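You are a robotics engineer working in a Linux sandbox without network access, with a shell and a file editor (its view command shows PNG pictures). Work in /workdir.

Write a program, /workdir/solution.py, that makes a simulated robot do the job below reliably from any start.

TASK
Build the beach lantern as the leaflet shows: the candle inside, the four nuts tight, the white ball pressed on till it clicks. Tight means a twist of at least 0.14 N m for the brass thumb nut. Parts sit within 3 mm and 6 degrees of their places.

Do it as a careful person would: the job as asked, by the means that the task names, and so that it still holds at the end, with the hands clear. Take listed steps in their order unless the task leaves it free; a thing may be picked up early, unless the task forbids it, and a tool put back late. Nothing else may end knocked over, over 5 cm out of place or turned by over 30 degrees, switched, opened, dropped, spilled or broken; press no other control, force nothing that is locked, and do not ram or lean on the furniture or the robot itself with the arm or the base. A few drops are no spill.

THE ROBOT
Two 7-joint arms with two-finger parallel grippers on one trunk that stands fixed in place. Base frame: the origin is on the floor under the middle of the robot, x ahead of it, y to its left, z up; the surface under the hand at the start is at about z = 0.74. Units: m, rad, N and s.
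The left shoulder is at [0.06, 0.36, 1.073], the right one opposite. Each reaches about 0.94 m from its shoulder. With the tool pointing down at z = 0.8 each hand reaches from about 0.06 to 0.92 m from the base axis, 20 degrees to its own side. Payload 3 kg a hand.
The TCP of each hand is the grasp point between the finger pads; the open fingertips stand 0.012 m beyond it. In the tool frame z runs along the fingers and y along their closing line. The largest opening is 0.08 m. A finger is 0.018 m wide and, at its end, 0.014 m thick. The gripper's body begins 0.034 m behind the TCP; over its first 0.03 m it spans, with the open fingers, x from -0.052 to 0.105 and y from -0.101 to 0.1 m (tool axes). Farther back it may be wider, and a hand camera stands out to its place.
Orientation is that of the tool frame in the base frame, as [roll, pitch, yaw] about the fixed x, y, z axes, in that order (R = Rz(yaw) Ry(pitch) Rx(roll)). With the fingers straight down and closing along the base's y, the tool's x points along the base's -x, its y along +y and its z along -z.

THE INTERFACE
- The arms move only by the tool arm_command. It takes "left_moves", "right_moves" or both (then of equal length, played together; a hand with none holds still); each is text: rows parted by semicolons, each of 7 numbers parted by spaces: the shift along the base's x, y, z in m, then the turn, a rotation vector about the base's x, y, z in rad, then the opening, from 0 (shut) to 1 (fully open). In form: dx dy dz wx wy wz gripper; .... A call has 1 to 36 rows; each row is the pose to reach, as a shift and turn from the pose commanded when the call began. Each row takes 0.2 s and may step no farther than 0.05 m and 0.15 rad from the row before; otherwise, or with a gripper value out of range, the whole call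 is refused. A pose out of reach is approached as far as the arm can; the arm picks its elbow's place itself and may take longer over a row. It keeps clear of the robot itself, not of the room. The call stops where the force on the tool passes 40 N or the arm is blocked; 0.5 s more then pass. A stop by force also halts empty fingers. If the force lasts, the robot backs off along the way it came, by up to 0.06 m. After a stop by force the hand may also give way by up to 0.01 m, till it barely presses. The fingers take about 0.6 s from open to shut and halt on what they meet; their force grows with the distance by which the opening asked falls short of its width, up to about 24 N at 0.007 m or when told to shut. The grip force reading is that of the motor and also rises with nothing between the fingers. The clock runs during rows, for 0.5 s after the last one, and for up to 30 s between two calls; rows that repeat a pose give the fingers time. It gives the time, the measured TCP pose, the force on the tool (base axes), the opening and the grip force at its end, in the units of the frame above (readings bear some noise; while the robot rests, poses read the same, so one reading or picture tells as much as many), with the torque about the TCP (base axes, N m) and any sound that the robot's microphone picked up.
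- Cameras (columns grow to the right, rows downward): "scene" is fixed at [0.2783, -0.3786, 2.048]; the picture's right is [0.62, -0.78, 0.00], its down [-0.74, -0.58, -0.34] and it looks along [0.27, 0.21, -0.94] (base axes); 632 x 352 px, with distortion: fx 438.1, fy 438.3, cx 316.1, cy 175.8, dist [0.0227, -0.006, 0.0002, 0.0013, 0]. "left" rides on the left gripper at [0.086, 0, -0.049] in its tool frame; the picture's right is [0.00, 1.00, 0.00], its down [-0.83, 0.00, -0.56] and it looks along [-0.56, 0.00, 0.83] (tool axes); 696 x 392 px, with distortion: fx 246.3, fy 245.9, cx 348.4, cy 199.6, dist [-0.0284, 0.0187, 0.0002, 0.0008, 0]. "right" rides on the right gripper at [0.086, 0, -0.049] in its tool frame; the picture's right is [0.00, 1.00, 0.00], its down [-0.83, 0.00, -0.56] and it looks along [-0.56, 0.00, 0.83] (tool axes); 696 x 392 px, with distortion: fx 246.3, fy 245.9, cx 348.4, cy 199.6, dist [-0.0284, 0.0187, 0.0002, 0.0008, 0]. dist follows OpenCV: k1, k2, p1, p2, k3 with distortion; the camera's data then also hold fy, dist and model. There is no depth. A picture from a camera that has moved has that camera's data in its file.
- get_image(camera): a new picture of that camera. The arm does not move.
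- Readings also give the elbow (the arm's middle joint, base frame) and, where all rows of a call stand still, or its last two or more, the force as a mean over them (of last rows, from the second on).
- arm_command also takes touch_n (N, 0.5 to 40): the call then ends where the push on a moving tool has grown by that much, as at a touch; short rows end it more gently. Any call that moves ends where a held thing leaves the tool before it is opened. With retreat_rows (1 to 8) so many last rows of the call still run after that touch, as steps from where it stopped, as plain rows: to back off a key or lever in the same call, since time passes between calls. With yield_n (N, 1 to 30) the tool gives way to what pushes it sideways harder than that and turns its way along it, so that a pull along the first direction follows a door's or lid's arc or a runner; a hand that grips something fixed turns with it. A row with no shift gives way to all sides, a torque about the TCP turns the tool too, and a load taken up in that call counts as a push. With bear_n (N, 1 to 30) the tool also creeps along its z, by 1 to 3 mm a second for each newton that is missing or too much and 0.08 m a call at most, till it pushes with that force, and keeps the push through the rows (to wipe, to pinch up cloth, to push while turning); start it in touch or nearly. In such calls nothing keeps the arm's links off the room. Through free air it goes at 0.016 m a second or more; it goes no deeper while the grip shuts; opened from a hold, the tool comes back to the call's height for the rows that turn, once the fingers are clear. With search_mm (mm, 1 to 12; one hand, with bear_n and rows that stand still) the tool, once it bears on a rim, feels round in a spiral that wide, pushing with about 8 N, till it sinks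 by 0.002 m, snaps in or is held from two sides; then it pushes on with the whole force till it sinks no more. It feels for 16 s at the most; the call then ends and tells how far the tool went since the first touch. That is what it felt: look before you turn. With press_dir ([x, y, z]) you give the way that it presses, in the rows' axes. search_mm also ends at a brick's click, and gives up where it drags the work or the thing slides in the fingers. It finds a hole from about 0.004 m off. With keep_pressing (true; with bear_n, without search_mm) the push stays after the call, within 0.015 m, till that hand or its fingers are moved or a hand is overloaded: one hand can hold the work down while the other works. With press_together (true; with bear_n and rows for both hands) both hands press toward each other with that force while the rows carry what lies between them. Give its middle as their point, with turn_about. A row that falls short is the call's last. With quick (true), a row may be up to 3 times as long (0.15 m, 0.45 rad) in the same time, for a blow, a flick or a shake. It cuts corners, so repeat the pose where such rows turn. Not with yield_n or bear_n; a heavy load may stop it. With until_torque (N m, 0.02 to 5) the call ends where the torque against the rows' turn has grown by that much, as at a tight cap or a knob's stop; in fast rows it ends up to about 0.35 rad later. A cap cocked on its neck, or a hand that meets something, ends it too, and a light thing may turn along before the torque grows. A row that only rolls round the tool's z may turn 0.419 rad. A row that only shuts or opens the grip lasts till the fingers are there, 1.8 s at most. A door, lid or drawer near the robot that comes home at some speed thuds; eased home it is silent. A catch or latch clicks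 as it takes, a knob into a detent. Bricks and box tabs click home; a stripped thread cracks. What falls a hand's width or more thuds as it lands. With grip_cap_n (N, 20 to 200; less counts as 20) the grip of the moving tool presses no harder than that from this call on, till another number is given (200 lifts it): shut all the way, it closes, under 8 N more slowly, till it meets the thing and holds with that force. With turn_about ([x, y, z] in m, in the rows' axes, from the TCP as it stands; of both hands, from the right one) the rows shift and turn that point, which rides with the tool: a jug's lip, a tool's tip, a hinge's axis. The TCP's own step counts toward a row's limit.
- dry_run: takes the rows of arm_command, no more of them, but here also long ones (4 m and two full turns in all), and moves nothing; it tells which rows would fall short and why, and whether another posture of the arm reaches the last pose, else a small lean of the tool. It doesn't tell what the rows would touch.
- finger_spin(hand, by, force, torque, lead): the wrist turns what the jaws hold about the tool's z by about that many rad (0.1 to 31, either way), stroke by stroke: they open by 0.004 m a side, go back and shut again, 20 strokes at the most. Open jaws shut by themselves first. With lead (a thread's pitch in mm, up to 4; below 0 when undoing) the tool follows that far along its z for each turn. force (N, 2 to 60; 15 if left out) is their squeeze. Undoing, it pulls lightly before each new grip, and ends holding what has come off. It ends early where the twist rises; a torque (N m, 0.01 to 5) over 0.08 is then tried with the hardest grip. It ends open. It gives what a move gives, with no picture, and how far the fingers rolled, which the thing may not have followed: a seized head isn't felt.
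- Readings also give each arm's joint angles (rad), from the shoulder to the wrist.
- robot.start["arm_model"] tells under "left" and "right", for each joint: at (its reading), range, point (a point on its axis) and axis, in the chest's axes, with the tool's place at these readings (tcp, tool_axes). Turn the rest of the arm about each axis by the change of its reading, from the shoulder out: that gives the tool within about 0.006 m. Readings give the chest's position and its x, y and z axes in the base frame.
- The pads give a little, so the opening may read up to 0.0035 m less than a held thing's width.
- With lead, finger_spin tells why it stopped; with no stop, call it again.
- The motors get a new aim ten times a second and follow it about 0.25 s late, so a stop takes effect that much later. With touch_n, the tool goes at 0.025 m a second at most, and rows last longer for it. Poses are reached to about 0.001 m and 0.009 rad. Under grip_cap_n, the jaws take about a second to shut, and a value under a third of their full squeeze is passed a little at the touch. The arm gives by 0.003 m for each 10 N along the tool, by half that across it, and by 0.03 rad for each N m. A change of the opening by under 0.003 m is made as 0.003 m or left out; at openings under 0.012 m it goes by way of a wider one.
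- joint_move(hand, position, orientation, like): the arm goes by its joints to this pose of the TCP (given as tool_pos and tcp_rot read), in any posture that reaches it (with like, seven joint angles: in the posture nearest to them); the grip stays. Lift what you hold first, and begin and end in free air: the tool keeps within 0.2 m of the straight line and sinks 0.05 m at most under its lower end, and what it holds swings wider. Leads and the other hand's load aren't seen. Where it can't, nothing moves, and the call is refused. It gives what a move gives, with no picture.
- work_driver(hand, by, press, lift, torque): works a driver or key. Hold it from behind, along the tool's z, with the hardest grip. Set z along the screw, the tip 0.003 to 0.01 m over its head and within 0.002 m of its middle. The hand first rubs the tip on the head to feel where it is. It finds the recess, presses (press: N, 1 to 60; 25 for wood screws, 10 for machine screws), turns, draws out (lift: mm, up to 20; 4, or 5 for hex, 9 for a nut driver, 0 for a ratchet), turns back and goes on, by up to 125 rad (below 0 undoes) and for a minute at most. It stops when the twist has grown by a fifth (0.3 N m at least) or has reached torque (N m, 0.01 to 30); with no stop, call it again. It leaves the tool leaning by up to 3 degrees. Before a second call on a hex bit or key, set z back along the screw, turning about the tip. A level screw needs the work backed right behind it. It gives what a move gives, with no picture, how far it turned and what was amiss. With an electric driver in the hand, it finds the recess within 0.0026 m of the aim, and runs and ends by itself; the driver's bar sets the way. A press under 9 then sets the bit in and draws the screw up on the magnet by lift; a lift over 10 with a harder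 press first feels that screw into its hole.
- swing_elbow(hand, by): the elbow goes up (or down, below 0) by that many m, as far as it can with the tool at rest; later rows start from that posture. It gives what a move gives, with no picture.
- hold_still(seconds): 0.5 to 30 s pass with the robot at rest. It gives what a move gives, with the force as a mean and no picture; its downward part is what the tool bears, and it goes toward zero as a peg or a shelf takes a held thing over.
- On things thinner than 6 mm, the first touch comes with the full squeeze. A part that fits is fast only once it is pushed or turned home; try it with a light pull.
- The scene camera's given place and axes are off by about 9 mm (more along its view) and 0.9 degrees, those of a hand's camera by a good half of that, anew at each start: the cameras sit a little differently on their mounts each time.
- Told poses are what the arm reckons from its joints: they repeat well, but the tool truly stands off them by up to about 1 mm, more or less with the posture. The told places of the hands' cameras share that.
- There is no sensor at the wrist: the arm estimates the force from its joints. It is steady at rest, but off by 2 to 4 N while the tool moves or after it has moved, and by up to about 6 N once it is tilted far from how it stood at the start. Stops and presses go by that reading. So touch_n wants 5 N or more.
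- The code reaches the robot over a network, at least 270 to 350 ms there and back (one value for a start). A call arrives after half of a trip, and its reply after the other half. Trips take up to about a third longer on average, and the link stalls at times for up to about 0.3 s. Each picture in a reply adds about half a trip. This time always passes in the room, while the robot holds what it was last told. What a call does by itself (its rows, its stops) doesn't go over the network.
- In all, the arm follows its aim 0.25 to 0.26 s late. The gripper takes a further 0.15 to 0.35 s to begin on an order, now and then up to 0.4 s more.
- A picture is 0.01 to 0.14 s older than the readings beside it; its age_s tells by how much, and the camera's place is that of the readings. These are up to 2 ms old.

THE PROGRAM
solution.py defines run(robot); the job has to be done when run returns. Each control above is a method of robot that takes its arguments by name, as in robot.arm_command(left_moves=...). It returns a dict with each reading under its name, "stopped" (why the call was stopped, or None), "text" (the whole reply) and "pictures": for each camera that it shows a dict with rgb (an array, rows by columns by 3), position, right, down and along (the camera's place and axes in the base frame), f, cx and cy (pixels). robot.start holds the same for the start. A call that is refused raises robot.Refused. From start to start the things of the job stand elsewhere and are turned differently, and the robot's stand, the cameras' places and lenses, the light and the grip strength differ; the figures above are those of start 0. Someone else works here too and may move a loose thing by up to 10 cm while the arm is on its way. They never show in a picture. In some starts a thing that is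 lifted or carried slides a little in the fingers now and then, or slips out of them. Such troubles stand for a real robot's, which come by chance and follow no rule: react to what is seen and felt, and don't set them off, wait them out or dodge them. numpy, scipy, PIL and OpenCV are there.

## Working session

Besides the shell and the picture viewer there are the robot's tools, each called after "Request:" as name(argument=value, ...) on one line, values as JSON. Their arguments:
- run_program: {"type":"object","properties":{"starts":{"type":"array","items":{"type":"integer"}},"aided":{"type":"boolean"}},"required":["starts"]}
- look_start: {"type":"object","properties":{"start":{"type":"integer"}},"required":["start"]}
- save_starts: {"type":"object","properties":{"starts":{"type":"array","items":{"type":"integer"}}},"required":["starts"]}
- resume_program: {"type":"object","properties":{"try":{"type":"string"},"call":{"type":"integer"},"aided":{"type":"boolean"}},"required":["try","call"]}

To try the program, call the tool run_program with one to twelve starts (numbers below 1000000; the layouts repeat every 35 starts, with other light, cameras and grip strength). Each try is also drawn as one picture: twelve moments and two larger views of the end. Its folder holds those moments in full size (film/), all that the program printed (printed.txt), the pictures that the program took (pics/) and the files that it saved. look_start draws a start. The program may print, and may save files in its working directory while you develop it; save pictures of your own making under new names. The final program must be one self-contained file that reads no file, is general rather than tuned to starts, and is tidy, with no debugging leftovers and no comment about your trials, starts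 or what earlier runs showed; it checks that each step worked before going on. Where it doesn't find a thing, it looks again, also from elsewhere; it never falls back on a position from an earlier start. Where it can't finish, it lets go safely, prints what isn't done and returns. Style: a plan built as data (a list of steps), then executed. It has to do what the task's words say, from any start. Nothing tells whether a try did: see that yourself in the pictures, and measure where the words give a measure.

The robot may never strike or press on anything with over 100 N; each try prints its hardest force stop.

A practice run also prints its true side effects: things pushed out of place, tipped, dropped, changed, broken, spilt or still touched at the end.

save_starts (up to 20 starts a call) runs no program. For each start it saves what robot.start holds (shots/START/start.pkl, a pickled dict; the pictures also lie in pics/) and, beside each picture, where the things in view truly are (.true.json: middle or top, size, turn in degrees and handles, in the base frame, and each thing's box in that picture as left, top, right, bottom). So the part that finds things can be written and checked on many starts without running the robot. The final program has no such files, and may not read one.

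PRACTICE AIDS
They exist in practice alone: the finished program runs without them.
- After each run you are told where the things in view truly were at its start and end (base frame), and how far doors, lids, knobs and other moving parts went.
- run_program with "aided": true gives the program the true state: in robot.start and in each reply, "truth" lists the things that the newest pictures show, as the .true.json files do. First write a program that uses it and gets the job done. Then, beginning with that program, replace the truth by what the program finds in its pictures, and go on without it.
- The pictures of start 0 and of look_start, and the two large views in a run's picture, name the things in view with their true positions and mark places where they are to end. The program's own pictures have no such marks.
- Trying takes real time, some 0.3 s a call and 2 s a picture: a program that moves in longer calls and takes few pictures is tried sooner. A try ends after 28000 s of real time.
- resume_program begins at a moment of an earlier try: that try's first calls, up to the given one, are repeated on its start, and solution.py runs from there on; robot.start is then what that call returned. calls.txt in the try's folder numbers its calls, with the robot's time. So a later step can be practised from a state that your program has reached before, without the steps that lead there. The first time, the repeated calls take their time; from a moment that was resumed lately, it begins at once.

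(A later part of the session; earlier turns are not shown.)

```bash
cd /workdir; ls -la . src tools exp view | head -120; wc -l src/*.py tools/*.py exp/*.py
```

```text
.:
total 44
drwxr-xr-x 10 agent agent 4096 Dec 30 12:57 .
drwxr-xr-x 22 root  root  4096 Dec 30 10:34 ..
drwxr-xr-x  2 agent agent 4096 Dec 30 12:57 exp
drwxr-xr-x  2 agent agent 4096 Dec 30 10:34 pics
drwxr-xr-x 12 agent agent 4096 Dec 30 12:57 runs
drwxr-xr-x 37 agent agent 4096 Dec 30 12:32 shots
-rw-r--r--  1 agent agent 4095 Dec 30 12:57 solution.py
drwxr-xr-x  2 agent agent 4096 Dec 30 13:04 src
drwxr-xr-x  3 agent agent 4096 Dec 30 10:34 start0
drwxr-xr-x  2 agent agent 4096 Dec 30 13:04 tools
drwxr-xr-x  2 agent agent 4096 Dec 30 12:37 view

exp:
total 28
drwxr-xr-x  2 agent agent 4096 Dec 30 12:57 .
drwxr-xr-x 10 agent agent 4096 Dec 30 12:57 ..
-rw-r--r--  1 agent agent 1066 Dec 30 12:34 e1.py
-rw-r--r--  1 agent agent 2616 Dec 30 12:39 e2.py
-rw-r--r--  1 agent agent 2226 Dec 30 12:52 e3.py
-rw-r--r--  1 agent agent 2260 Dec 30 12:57 e4.py
-rw-r--r--  1 agent agent 1835 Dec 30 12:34 lib0.py

src:
total 32
drwxr-xr-x  2 agent agent 4096 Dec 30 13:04 .
drwxr-xr-x 10 agent agent 4096 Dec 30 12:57 ..
-rw-r--r--  1 agent agent  420 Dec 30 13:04 00_head.py
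-rw-r--r--  1 agent agent 1505 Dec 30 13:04 10_geometry.py
-rw-r--r--  1 agent agent 4706 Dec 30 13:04 20_shapes.py
-rw-r--r--  1 agent agent 6566 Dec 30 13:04 30_vision.py

tools:
total 52
drwxr-xr-x  2 agent agent 4096 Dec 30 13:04 .
drwxr-xr-x 10 agent agent 4096 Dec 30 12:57 ..
-rw-r--r--  1 agent agent 1141 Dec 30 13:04 E.pkl
-rw-r--r--  1 agent agent 4543 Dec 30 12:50 ba.py
-rw-r--r--  1 agent agent 3216 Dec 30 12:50 ba2.py
-rw-r--r--  1 agent agent 2410 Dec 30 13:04 cal1.py
-rw-r--r--  1 agent agent  966 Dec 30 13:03 col.py
-rw-r--r--  1 agent agent  443 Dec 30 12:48 crop.py
-rw-r--r--  1 agent agent 1048 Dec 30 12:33 geo.py
-rw-r--r--  1 agent agent  813 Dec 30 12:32 mont.py
-rw-r--r--  1 agent agent  795 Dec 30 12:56 st.py
-rw-r--r--  1 agent agent  853 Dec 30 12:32 summ.py

view:
total 14848
drwxr-xr-x  2 agent agent    4096 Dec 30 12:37 .
drwxr-xr-x 10 agent agent    4096 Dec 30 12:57 ..
-rw-r--r--  1 agent agent 4086044 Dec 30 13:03 a.png
-rw-r--r--  1 agent agent 3233685 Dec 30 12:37 b.png
-rw-r--r--  1 agent agent 3629980 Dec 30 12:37 leaf.png
-rw-r--r--  1 agent agent 4236162 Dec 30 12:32 m1.png
   13 src/00_head.py
   67 src/10_geometry.py
  106 src/20_shapes.py
  134 src/30_vision.py
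   87 tools/ba.py
   62 tools/ba2.py
   37 tools/cal1.py
   18 tools/col.py
   10 tools/crop.py
   22 tools/geo.py
   14 tools/mont.py
   12 tools/st.py
   15 tools/summ.py
   19 exp/e1.py
   45 exp/e2.py
   36 exp/e3.py
   39 exp/e4.py
   37 exp/lib0.py
  773 total
```

```bash
cd /workdir; cat src/*.py
```

```text
"""Builds the beach lantern: cup, candle, posts, panes, top frame, nuts, hood and ball.

The hand cameras find the parts by colour and then fit each part's edges to the picture.
The same fit calibrates the cameras and measures how a part sits in the fingers.
"""
import itertools

import cv2
import numpy as np
from scipy import ndimage
from scipy.spatial import ConvexHull
from scipy.spatial.transform import Rotation


# ---------------------------------------------------------------------------------------------
# Poses (4 x 4 matrices; lengths in m, angles in rad)
# ---------------------------------------------------------------------------------------------

UP = np.array([0.0, 0.0, 1.0])
QUARTER = np.pi / 2
FINGERS_DOWN = np.diag([-1.0, 1.0, -1.0])
inverse = np.linalg.inv


def turn(vector):
    return Rotation.from_rotvec(vector).as_matrix()


def turn_vector(matrix):
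    return Rotation.from_matrix(matrix).as_rotvec()


def pose(position=(0, 0, 0), rotation=None):
    result = np.eye(4)
    result[:3, 3] = position
    if rotation is not None:
        result[:3, :3] = rotation
    return result


def upright(x, y, z, yaw=0.0):
    return pose((x, y, z), turn(yaw * UP))


def twist(six):
    return pose(six[:3], turn(six[3:]))


def shifted(frame, shift):
    return pose(frame[:3, 3] + shift, frame[:3, :3])


def carry(frame, points):
    return np.asarray(points) @ frame[:3, :3].T + frame[:3, 3]


def yaw_of(frame):
    return np.arctan2(frame[1, 0], frame[0, 0])


def wrapped(angle, period=2 * np.pi):
    return (angle + period / 2) % period - period / 2


def unit(vectors):
    return vectors / (np.linalg.norm(vectors, axis=-1, keepdims=True) + 1e-12)


def dot(a, b):
    return (a * b).sum(axis=-1)


def heading(angle):
    return np.array([np.cos(angle), np.sin(angle), 0.0])


def apart(a, b):
    """Level distance between two poses."""
    return np.linalg.norm(a[:2, 3] - b[:2, 3])


# ---------------------------------------------------------------------------------------------
# Shapes
# ---------------------------------------------------------------------------------------------

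class Solid:
    """A convex body, given by its corners."""

    def __init__(self, corners):
        self.corners = np.asarray(corners, float)
        self.hull = ConvexHull(self.corners)
        self.planes = np.unique(self.hull.equations.round(7), axis=0)

    def distance(self, points):
        """Distance of the points from the body; it comes out short beside an edge."""
        return (points @ self.planes[:, :3].T + self.planes[:, 3]).max(axis=1)

    def hides(self, eye, points, margin):
        """Which points the body, grown by the margin, hides from the eye."""
        start = self.planes[:, :3] @ eye + self.planes[:, 3] - margin
        slope = (points - eye) @ self.planes[:, :3].T
        crossing = -start / np.where(np.abs(slope) < 1e-12, 1e-12, slope)
        enters = np.where(slope < 0, crossing, 0.0).max(axis=1)
        leaves = np.where(slope >= 0, crossing, 1.0).min(axis=1)
        return enters < np.minimum(leaves, 1.0)

    def edges(self, spacing):
        """Samples along the edges, each a point, a tangent and the two faces' normals."""
        normals = self.hull.equations[:, :3]
        samples = []
        for face, others in enumerate(self.hull.neighbors):
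            for k, other in enumerate(others):
                if other > face and normals[face] @ normals[other] < 0.9999:
                    a, b = self.corners[np.delete(self.hull.simplices[face], k)]
                    faces = sorted((normals[face], normals[other]), key=lambda n: -n[2])
                    samples += edge_samples(a, b, *faces, spacing)
        return samples


def edge_samples(a, b, face, other_face, spacing):
    count = max(1, int(round(np.linalg.norm(b - a) / spacing)))
    return [(a + (b - a) * (k + 0.5) / count, unit(b - a), face, other_face) for k in range(count)]


def box(xs, ys, zs):
    return Solid(list(itertools.product(xs, ys, zs)))


def slab(half_x, half_y, bottom, top):
    return box((-half_x, half_x), (-half_y, half_y), (bottom, top))


def circle(radius, z, centre=(0, 0), sides=32):
    angles = np.arange(sides) * 2 * np.pi / sides
    return np.c_[centre[0] + radius * np.cos(angles), centre[1] + radius * np.sin(angles),
                 np.full(sides, z)]


def square(half, z, centre=(0, 0)):
    return np.array([(centre[0] + half * x, centre[1] + half * y, z) for x, y in CORNERS])


def turned(*profile, centre=(0, 0), sides=32):
    """A convex body of revolution through the (radius, height) pairs."""
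    return Solid(np.vstack([circle(radius, z, centre, sides) for radius, z in profile]))


def opening(loop, spacing):
    """Edge samples of a hole in a top face; its loop runs anticlockwise."""
    samples = []
    for a, b in zip(loop, np.roll(loop, -1, axis=0)):
        samples += edge_samples(a, b, UP, unit(np.cross(UP, b - a)), spacing)
    return samples


class Shape:
    """What a thing looks like: its solids, the edges to fit, and the colour lost across them.

    Without a tone, any change of colour counts as an edge.
    """

    def __init__(self, solids, holes=(), tone=None, spacing=0.003, keep=None, lines=None):
        self.solids = solids
        self.tone = tone
        samples = lines or [s for solid in solids for s in solid.edges(spacing)]
        samples = [s for s in samples if keep is None or keep(s[0])]
        samples += [s for loop in holes for s in opening(loop, spacing)]
        self.point, self.tangent, self.face, self.other_face = np.array(samples).swapaxes(0, 1)
        self.sharp = dot(self.face, self.other_face) < 0.6

    def outline(self, eye):
        """The edges that the eye sees: points, tangents and directions off the nearer face."""
        sight = unit(eye - self.point)
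        facing, other_facing = dot(self.face, sight), dot(self.other_face, sight)
        crease = self.sharp & (np.minimum(facing, other_facing) > 0.12)
        rim = (facing * other_facing <= 0) & ~(self.sharp & (np.maximum(facing, other_facing) < 0.05))
        for solid in self.solids:
            hidden = solid.hides(eye, self.point, -0.0004)
            crease, rim = crease & ~hidden, rim & ~hidden
        seen = np.where((facing > 0)[:, None], self.face, self.other_face)
        beyond = np.where((facing > 0)[:, None], self.other_face, self.face)
        outward = unit(beyond - seen * dot(seen, beyond)[:, None])
        outward = np.where(rim[:, None], unit(self.face + self.other_face), outward)
        use = crease | rim
        return self.point[use], self.tangent[use], outward[use]


# ---------------------------------------------------------------------------------------------
# Pictures and edge fitting
# ---------------------------------------------------------------------------------------------

class View:
    """A hand camera's picture, with the places that it was taken from."""

    def __init__(self, picture, arm):
        self.arm = arm
        self.gap = arm.gap
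        self.rgb = np.asarray(picture["rgb"], np.float32)
        left, _, right = np.linalg.svd(np.array([picture[k] for k in ("right", "down", "along")]).T)
        self.told = pose(picture["position"], left @ right)
        self.tool = self.told @ inverse(MOUNT)
        self.focal = np.array([picture["f"], picture.get("fy", picture["f"])])
        self.centre = np.array([picture["cx"], picture["cy"]])
        self.distortion = picture.get("dist", np.zeros(5))
        self.maps = {}

    @property
    def camera(self):
        return self.told @ self.arm.mount_error

    def pixels(self, points):
        """Where points in the camera's frame show; far off the picture if they are behind it."""
        k1, k2, p1, p2, k3 = self.distortion
        x, y = (np.clip(points[..., k] / np.maximum(points[..., 2], 1e-4), -3, 3) for k in (0, 1))
        r2 = x * x + y * y
        radial = 1 + r2 * (k1 + r2 * (k2 + r2 * k3))
        bent = np.stack([x * radial + 2 * p1 * x * y + p2 * (r2 + 2 * x * x),
                         y * radial + p1 * (r2 + 2 * y * y) + 2 * p2 * x * y], axis=-1)
        return np.where((r2 < 4)[..., None], bent * self.focal + self.centre, -1e4)

    def project(self, points):
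        return self.pixels(carry(inverse(self.camera), points))

    def inside(self, pixels, border=4):
        return ((pixels > border) & (pixels < np.array(self.rgb.shape[1::-1]) - 1 - border)).all(axis=-1)

    def hand(self):
        """The hand's own solids with their poses."""
        return [(solid, self.tool) for solid in finger_solids(self.gap) + [PALM]]


def sample(image, pixels, how=cv2.INTER_LINEAR):
    pixels = pixels.astype(np.float32)
    return cv2.remap(image, pixels[..., 0], pixels[..., 1], how)


class Sighting:
    """One shape in one view; frame(x) gives its pose in the camera's frame for the unknowns x."""

    def __init__(self, view, shape, frame, blockers=()):
        self.view, self.shape, self.frame, self.blockers = view, shape, frame, blockers
        self.points = self.found = self.normals = self.strong = None

    def predict(self, x):
        """Works out where the unhidden edges should show, and their outward normals."""
        view, frame = self.view, self.frame(x)
        points, tangents, outward = self.shape.outline(inverse(frame)[:3, 3])
        pixels = view.pixels(carry(frame, points))
        use = view.inside(pixels, 6)
        for solid, place in self.blockers:
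            camera = inverse(place) @ view.camera
            use &= ~solid.hides(camera[:3, 3], carry(camera @ frame, points), 0.0008)
        points, pixels = points[use], pixels[use]
        along = view.pixels(carry(frame, points + 1e-4 * tangents[use])) - pixels
        normals = unit(along[:, ::-1] * (1, -1))
        off = view.pixels(carry(frame, points + 1e-4 * outward[use])) - pixels
        self.points, self.normals = points, normals * np.sign(dot(off, normals))[:, None]
        return pixels

    def strength(self, pixels, offsets):
        """How strong an edge lies at each offset along the normals."""
        line = pixels[:, None] + self.normals[:, None] * offsets[None, :, None]
        across = (self.normals[:, ::-1] * (1, -1))[:, None]
        step = sum(sign * sample(self.view.rgb, line - sign * 0.5 * self.normals[:, None] + k * across,
                                 cv2.INTER_CUBIC)
                   for sign in (1, -1) for k in (-0.8, 0, 0.8)) / 3
        if self.shape.tone is None:
            return np.linalg.norm(step, axis=-1)
        return np.maximum(step @ self.shape.tone, 0)

    def search(self, x, window):
        """Finds the edge that lies best within so many pixels of each predicted one."""
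        pixels = self.predict(x)
        if not len(pixels):
            self.found, self.strong = pixels, np.zeros(0, bool)
            return
        offsets = np.arange(-window - 1.5, window + 1.51, 0.25)
        strength = self.strength(pixels, offsets)
        peaks = (strength >= ndimage.maximum_filter1d(strength, 5, axis=1)) & (np.abs(offsets) <= window)
        best = (strength * peaks * np.exp(-0.5 * (offsets / window) ** 2)).argmax(axis=1)
        rows = np.arange(len(best))
        height = strength[rows, best] * peaks[rows, best]
        weight = np.maximum(strength - 0.6 * height[:, None], 0) * (np.abs(offsets - offsets[best, None]) <= 1.5)
        self.found = pixels + self.normals * (weight @ offsets / (weight.sum(axis=1) + 1e-9))[:, None]
        self.strong = height > EDGE_FLOOR

    def misses(self, x):
        """Pixels between the predicted and the found edges."""
        return dot(self.view.pixels(carry(self.frame(x), self.points)) - self.found, self.normals)


class Fit:
    """Fits unknowns, known to be zero within their spreads, to the edges of some sightings."""

    def __init__(self, sightings, spreads, windows=(5, 3, 2, 1.5), start=None):
        spreads = np.asarray(spreads, float)
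        x = np.zeros(len(spreads)) if start is None else np.array(start, float)

        def misses(values):
            return np.concatenate([s.misses(values) for s in sightings])

        for window in windows:
            for sighting in sightings:
                sighting.search(x, window)
            strong = np.concatenate([s.strong for s in sightings])
            miss = misses(x)
            slopes = np.array([(misses(x + 1e-6 * e) - miss) / 1e-6 for e in np.eye(len(x))]).T
            step = np.zeros(len(x))
            for scale in np.geomspace(window, max(0.6, window / 3), 6):
                weight = strong / (1 + ((miss + slopes @ step) / scale) ** 2) ** 2
                information = slopes.T @ (slopes * weight[:, None]) + np.diag(spreads ** -2)
                step = -np.linalg.solve(information, slopes.T @ (weight * miss) + x / spreads ** 2)
            x = x + step
        self.x = x
        self.doubt = np.sqrt(np.diag(inverse(information)))
        agreeing = [s.strong & (np.abs(s.misses(x)) < 0.9) for s in sightings]
        self.count = int(sum(a.sum() for a in agreeing))
        self.share = self.count / max(1, sum(len(a) for a in agreeing))
        self.shares = [a.mean() if len(a) else 0.0 for a in agreeing]
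```

```bash
cd /workdir; cat tools/cal1.py; cat exp/lib0.py; cat exp/e4.py; cat tools/mont.py tools/crop.py tools/geo.py tools/summ.py
```

```text
import pickle,sys
exec(''.join(open('/workdir/src/'+f).read() for f in ['00_head.py','10_geometry.py','20_shapes.py','30_vision.py']))
np.set_printoptions(precision=2,suppress=True,linewidth=200)
CORNERS=((1,1),(-1,1),(-1,-1),(1,-1)); EDGE_FLOOR=5
a=np.arcsin(0.5628)
MOUNT=pose([0.086,0,-0.048],np.array([[0,1,0],[-np.cos(a),0,-np.sin(a)],[-np.sin(a),0,np.cos(a)]]).T)
PALM=slab(0.032,0.103,-0.1,-0.036)
def finger_solids(gap): return [Solid([(x,s*(gap/2+y),z) for x in(-0.012,0.012) for y,z in((-0.002,0.013),(0.016,0.013),(0.028,-0.04),(0.006,-0.04),(-0.002,-0.012))]) for s in(1,-1)]
RODS=[(0.047*x,0.047*y) for x,y in CORNERS]
BLUE=np.array([-0.4,0,1.])
def mkbase(h=0.0627,t=0.018,R=0.0243,b=0.0101): return Shape([slab(h,h,0,t)]+[turned((0.003,t),(0.003,0.137),centre=c,sides=6) for c in RODS],holes=[circle(R,t)]+[square(b,t,c) for c in RODS],tone=BLUE,spacing=0.004,keep=lambda p:abs(p[2]-t)<1e-6 and 0.06<max(abs(p[:2])) and min(abs(p[:2]))<0.056)
def mkframe(h=0.0628,t=0.010,R=0.03,b=0.0032): return Shape([slab(h,h,0,t)],holes=[circle(R,t)]+[circle(b,t,c,8) for c in RODS],tone=BLUE,spacing=0.004,keep=lambda p:abs(p[2]-t)<1e-6 and min(abs(p[:2]))<0.056)
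BASE=mkbase();FRAME=mkframe()
class A:
    def __init__(s): s.gap=0.08; s.mount_error=np.eye(4)
def load(s):
    log,truth=pickle.load(open(f'/workdir/runs/007_start{s}/log.pkl','rb'))
    arms={'left':A(),'right':A()}; V=[]
    for tag,h,c,r in log:
        arms[h].gap=r[h+'_finger_gap']; v=View(c,arms[h]); v.tag=tag; v.h=h; v.r=r; V.append(v)
    return V,arms,truth
def tp(truth,n):
    t=[t for t in truth if t['name']==n][0]; return upright(*t['centre'][:2],0.74,np.radians(t['yaw']))
if __name__=='__main__':
  out={}
  for s in (0,1,3,9,11,21):
    V,arms,truth=load(s); B=tp(truth,'lantern base'); F=tp(truth,'top frame')
    for h in arms:
        vs=[v for v in V if v.h==h and v.tag in('survey','cal')]
        S=[]
        for v in vs:
            S.append(Sighting(v,BASE,lambda x,v=v:inverse(v.told@twist(x[:6]))@B@twist(x[6:12]),v.hand()))
            S.append(Sighting(v,FRAME,lambda x,v=v:inverse(v.told@twist(x[:6]))@F@twist(x[12:18]),v.hand()))
        f=Fit(S,[.01]*6+[.002,.002,.003,.002,.002,.02]*2,windows=(14,10,6,4,2,1.5,1.5))
        print(s,h,'E',f.x[:6]*1e3,'base',f.x[6:12]*1e3,'frame',f.x[12:15]*1e3,'%.2f'%f.share,f.doubt[:6]*1e3)
        out[s,h]=f.x[:6]
  pickle.dump(out,open('/workdir/tools/E.pkl','wb'))
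import numpy as np, cv2, pickle
from scipy.spatial.transform import Rotation as Rot
DOWN=np.diag([-1.,1.,-1.])
def Rz(a): return Rot.from_rotvec([0,0,a]).as_matrix()
def Ry(a): return Rot.from_rotvec([0,a,0]).as_matrix()
def Rx(a): return Rot.from_rotvec([a,0,0]).as_matrix()
CAM=np.array([0.086,0,-0.049])
class Bot:
    def __init__(s,robot):
        s.r=robot; s.last=robot.start; s.grip={'left':1.0,'right':1.0}; s.n=0
    def pose(s,h):
        return np.array(s.last[h+'_tool_pos']), Rot.from_euler('xyz',s.last[h+'_tcp_rot']).as_matrix()
    def cmd(s,h,rows,**kw):
        txt='; '.join(' '.join('%.5f'%v for v in r) for r in rows)
        s.last=s.r.arm_command(**{h+'_moves':txt},**kw)
        s.grip[h]=rows[-1][6]
        if s.last['stopped']: print('STOP',s.last['stopped'])
        return s.last
    def move(s,h,p=None,R=None,g=None,step=0.04,astep=0.13,hold=0,**kw):
        while True:
            p0,R0=s.pose(h)
            d=np.zeros(3) if p is None else np.array(p)-p0
            w=np.zeros(3) if R is None else Rot.from_matrix(R@R0.T).as_rotvec()
            gg=s.grip[h] if g is None else g
            n=max(1,int(np.ceil(max(np.linalg.norm(d)/step,np.linalg.norm(w)/astep))))
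            rows=[[*(d*k/n),*(w*k/n),gg] for k in range(1,n+1)]+[[*d,*w,gg]]*hold
            s.cmd(h,rows[:36],**kw)
            if len(rows)<=36 or s.last['stopped']: return s.last
    def pic(s,cam,name=None):
        o=s.r.get_image(camera=cam); 
        c=o['pictures'][cam]
        if name:
            pickle.dump((c,{k:v for k,v in o.items() if k!='pictures'}),open(name+'.pkl','wb'))
        return c
    def show(s,h,tag=''):
        l=s.last
        print(tag,'t',l['t'],'p',l[h+'_tool_pos'],'r',l[h+'_tcp_rot'],'F',l[h+'_contact_force'],'M',l[h+'_moment'],'gap',l[h+'_finger_gap'],'ff',l[h+'_finger_force'],l['stopped'])
def both(b,L,R_):
    rows={}
    ds={}
    for h,(p,R) in (('left',L),('right',R_)):
        p0,R0=b.pose(h); ds[h]=(np.array(p)-p0,Rot.from_matrix(R@R0.T).as_rotvec())
    n=int(max(np.ceil(max(np.linalg.norm(d)/0.045,np.linalg.norm(w)/0.14)) for d,w in ds.values()))
    kw={h+'_moves':'; '.join(' '.join('%.5f'%v for v in [*(d*min(k,n)/n),*(w*min(k,n)/n),1.0]) for k in range(1,n+2)) for h,(d,w) in ds.items()}
    b.last=b.r.arm_command(**kw)
    if b.last['stopped']: print('STOP',b.last['stopped'])
def run(robot):
    b=Bot(robot); log=[]
    def pic(h,tag):
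        c=b.pic(h); log.append((tag,h,c,{k:v for k,v in b.last.items() if k not in('pictures','text','truth')}))
    base=[t for t in robot.start['truth'] if t['name']=='lantern base'][0] if not isinstance(robot.start['truth'],dict) else None
    print(type(robot.start['truth']))
    for x,yl,yr in [(0.42,0.26,-0.19),(0.42,0.05,-0.42),(0.70,0.05,-0.42),(0.70,0.26,-0.19)]:
        both(b,([x,yl,1.05],DOWN),([x,yr,1.05],DOWN)); pic('left','survey'); pic('right','survey')
    c=np.array(base['centre'][:2])
    for h,o,sg in (('right','left',-1),('left','right',1)):
        b.move(o,[0.42,-sg*0.42,1.05],DOWN)
        sh=np.array([0.06,sg*0.36]); d=c-sh; az=np.arctan2(d[1],d[0]); cc=sh+d*min(1,0.70/np.linalg.norm(d))
        for yaw,tilt in [(0,0),(-80,0),(0,0.4),(80,0),(0,-0.3)]:
            R=Rz(az+np.radians(yaw))@Ry(tilt)@DOWN
            p=np.r_[cc,0.93]
            if tilt>0: p[:2]-=d/np.linalg.norm(d)*0.03
            if tilt<0: p[:2]-=d/np.linalg.norm(d)*0.06
            b.move(h,p,R,hold=1); pic(h,'cal')
        b.move(h,[0.5,sg*0.2,0.98],DOWN,g=0.25,hold=2); pic(h,'grip')
        if abs(c[0]-0.628)<0.002:
            rng=np.random.default_rng(0); pic(h,'land0')
            b.move(h,[0.58,-0.03,1.0],DOWN,hold=2); pic(h,'land0')
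            cur=np.zeros(3)
            for i in range(10):
                t=np.r_[rng.normal(0,0.001,2),0]; 
                n=[2,8][i%2]
                b.cmd(h,[[*(t-cur+[0,0,0.008]),0,0,0,0.25]]+[[*(t-cur+[0,0,0.008*(1-k/n)]),0,0,0,0.25] for k in range(0,n+1)]); cur=t
                pic(h,'land %.5f %.5f'%tuple(t[:2]))
        b.move(h,[0.42,sg*0.42,1.05],DOWN,g=1.0)
    pickle.dump((log,robot.start['truth']),open('log.pkl','wb'))
import sys,cv2,numpy as np
def mont(files,out,cols=3,scale=1.0,labels=None):
    ims=[cv2.imread(f) if isinstance(f,str) else f for f in files]
    h=max(i.shape[0] for i in ims); w=max(i.shape[1] for i in ims)
    rows=(len(ims)+cols-1)//cols
    M=np.zeros((rows*h,cols*w,3),np.uint8)
    for k,i in enumerate(ims):
        i=i.copy()
        if labels: cv2.putText(i,str(labels[k]),(4,16),0,0.55,(0,255,255),2)
        M[(k//cols)*h:(k//cols)*h+i.shape[0],(k%cols)*w:(k%cols)*w+i.shape[1]]=i
    if scale!=1: M=cv2.resize(M,None,fx=scale,fy=scale,interpolation=cv2.INTER_AREA if scale<1 else cv2.INTER_CUBIC)
    cv2.imwrite(out,M)
if __name__=='__main__':
    mont(sys.argv[4:],sys.argv[1],int(sys.argv[2]),float(sys.argv[3]),[f.split('/')[-1] if 'shots' not in f else f.split('/')[1] for f in sys.argv[4:]])
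import cv2,pickle,numpy as np
def load(f):
    if f.endswith('.pkl'): return pickle.load(open(f,'rb'))[0]['rgb'][:,:,::-1].copy()
    return cv2.imread(f)
def crop(f,cx,cy,w,h,s,rot=True,gain=1.0):
    im=load(f) if isinstance(f,str) else f
    if rot: im=cv2.rotate(im,cv2.ROTATE_180)
    c=cv2.getRectSubPix(im,(w,h),(cx,cy))
    c=np.clip(c*gain,0,255).astype(np.uint8)
    return cv2.resize(c,None,fx=s,fy=s,interpolation=cv2.INTER_CUBIC)
import numpy as np, cv2, json
def cam_of(path):
    c=json.load(open(path.replace('.png','.json')))
    c['rgb']=cv2.imread(path)[:,:,::-1].copy()
    return c
def KD(c):
    K=np.array([[c['f'],0,c['cx']],[0,c.get('fy',c['f']),c['cy']],[0,0,1.]]); return K,np.array(c.get('dist',[0]*5),float)
def Rc(c):
    R=np.array([c['right'],c['down'],c['along']],float); u,_,v=np.linalg.svd(R); return u@v
def ray(c,uv):
    K,D=KD(c); n=cv2.undistortPoints(np.array(uv,float).reshape(-1,1,2),K,D).reshape(-1,2)
    d=np.c_[n,np.ones(len(n))]@Rc(c); return d/np.linalg.norm(d,axis=1)[:,None]
def onz(c,uv,z):
    d=ray(c,uv); p=np.array(c['position']); return p+d*((z-p[2])/d[:,2])[:,None]
def proj(c,P):
    K,D=KD(c); P=(np.array(P,float).reshape(-1,3)-c['position'])@Rc(c).T
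    return cv2.projectPoints(P,np.zeros(3),np.zeros(3),K,D)[0].reshape(-1,2)
def tri(cs,uvs):
    A=np.zeros((3,3));b=np.zeros(3)
    for c,uv in zip(cs,uvs):
        d=ray(c,[uv])[0]; M=np.eye(3)-np.outer(d,d); A+=M; b+=M@np.array(c['position'])
    return np.linalg.solve(A,b)
import json,pickle,numpy as np
for s in range(35):
    seen={}
    for c in ['scene','right','left']:
        d=json.load(open(f'shots/{s}/pics/000_{c}.true.json'))
        for x in d['things']:
            seen[(x['name'],tuple(x['centre']))]=x
    st=pickle.load(open(f'shots/{s}/start.pkl','rb'))
    print('---',s,len(seen),'L',st['left_tool_pos'],'R',st['right_tool_pos'],'scene',st['pictures']['scene']['position'], st['pictures']['scene']['rgb'].shape, st['pictures']['right']['rgb'].shape, st['pictures']['right']['f'])
    by={}
    for (n,c),x in seen.items(): by.setdefault(n,[]).append(x)
    out=[]
    for n,l in by.items():
        out.append(n.split()[-1]+':'+' '.join('(%.2f,%.2f|%d)'%(x['centre'][0],x['centre'][1],x['yaw']) for x in (l if n not in('grooved post','sea-glass pane') else [l[0],l[-1]])))
    print('   ','; '.join(out))
```

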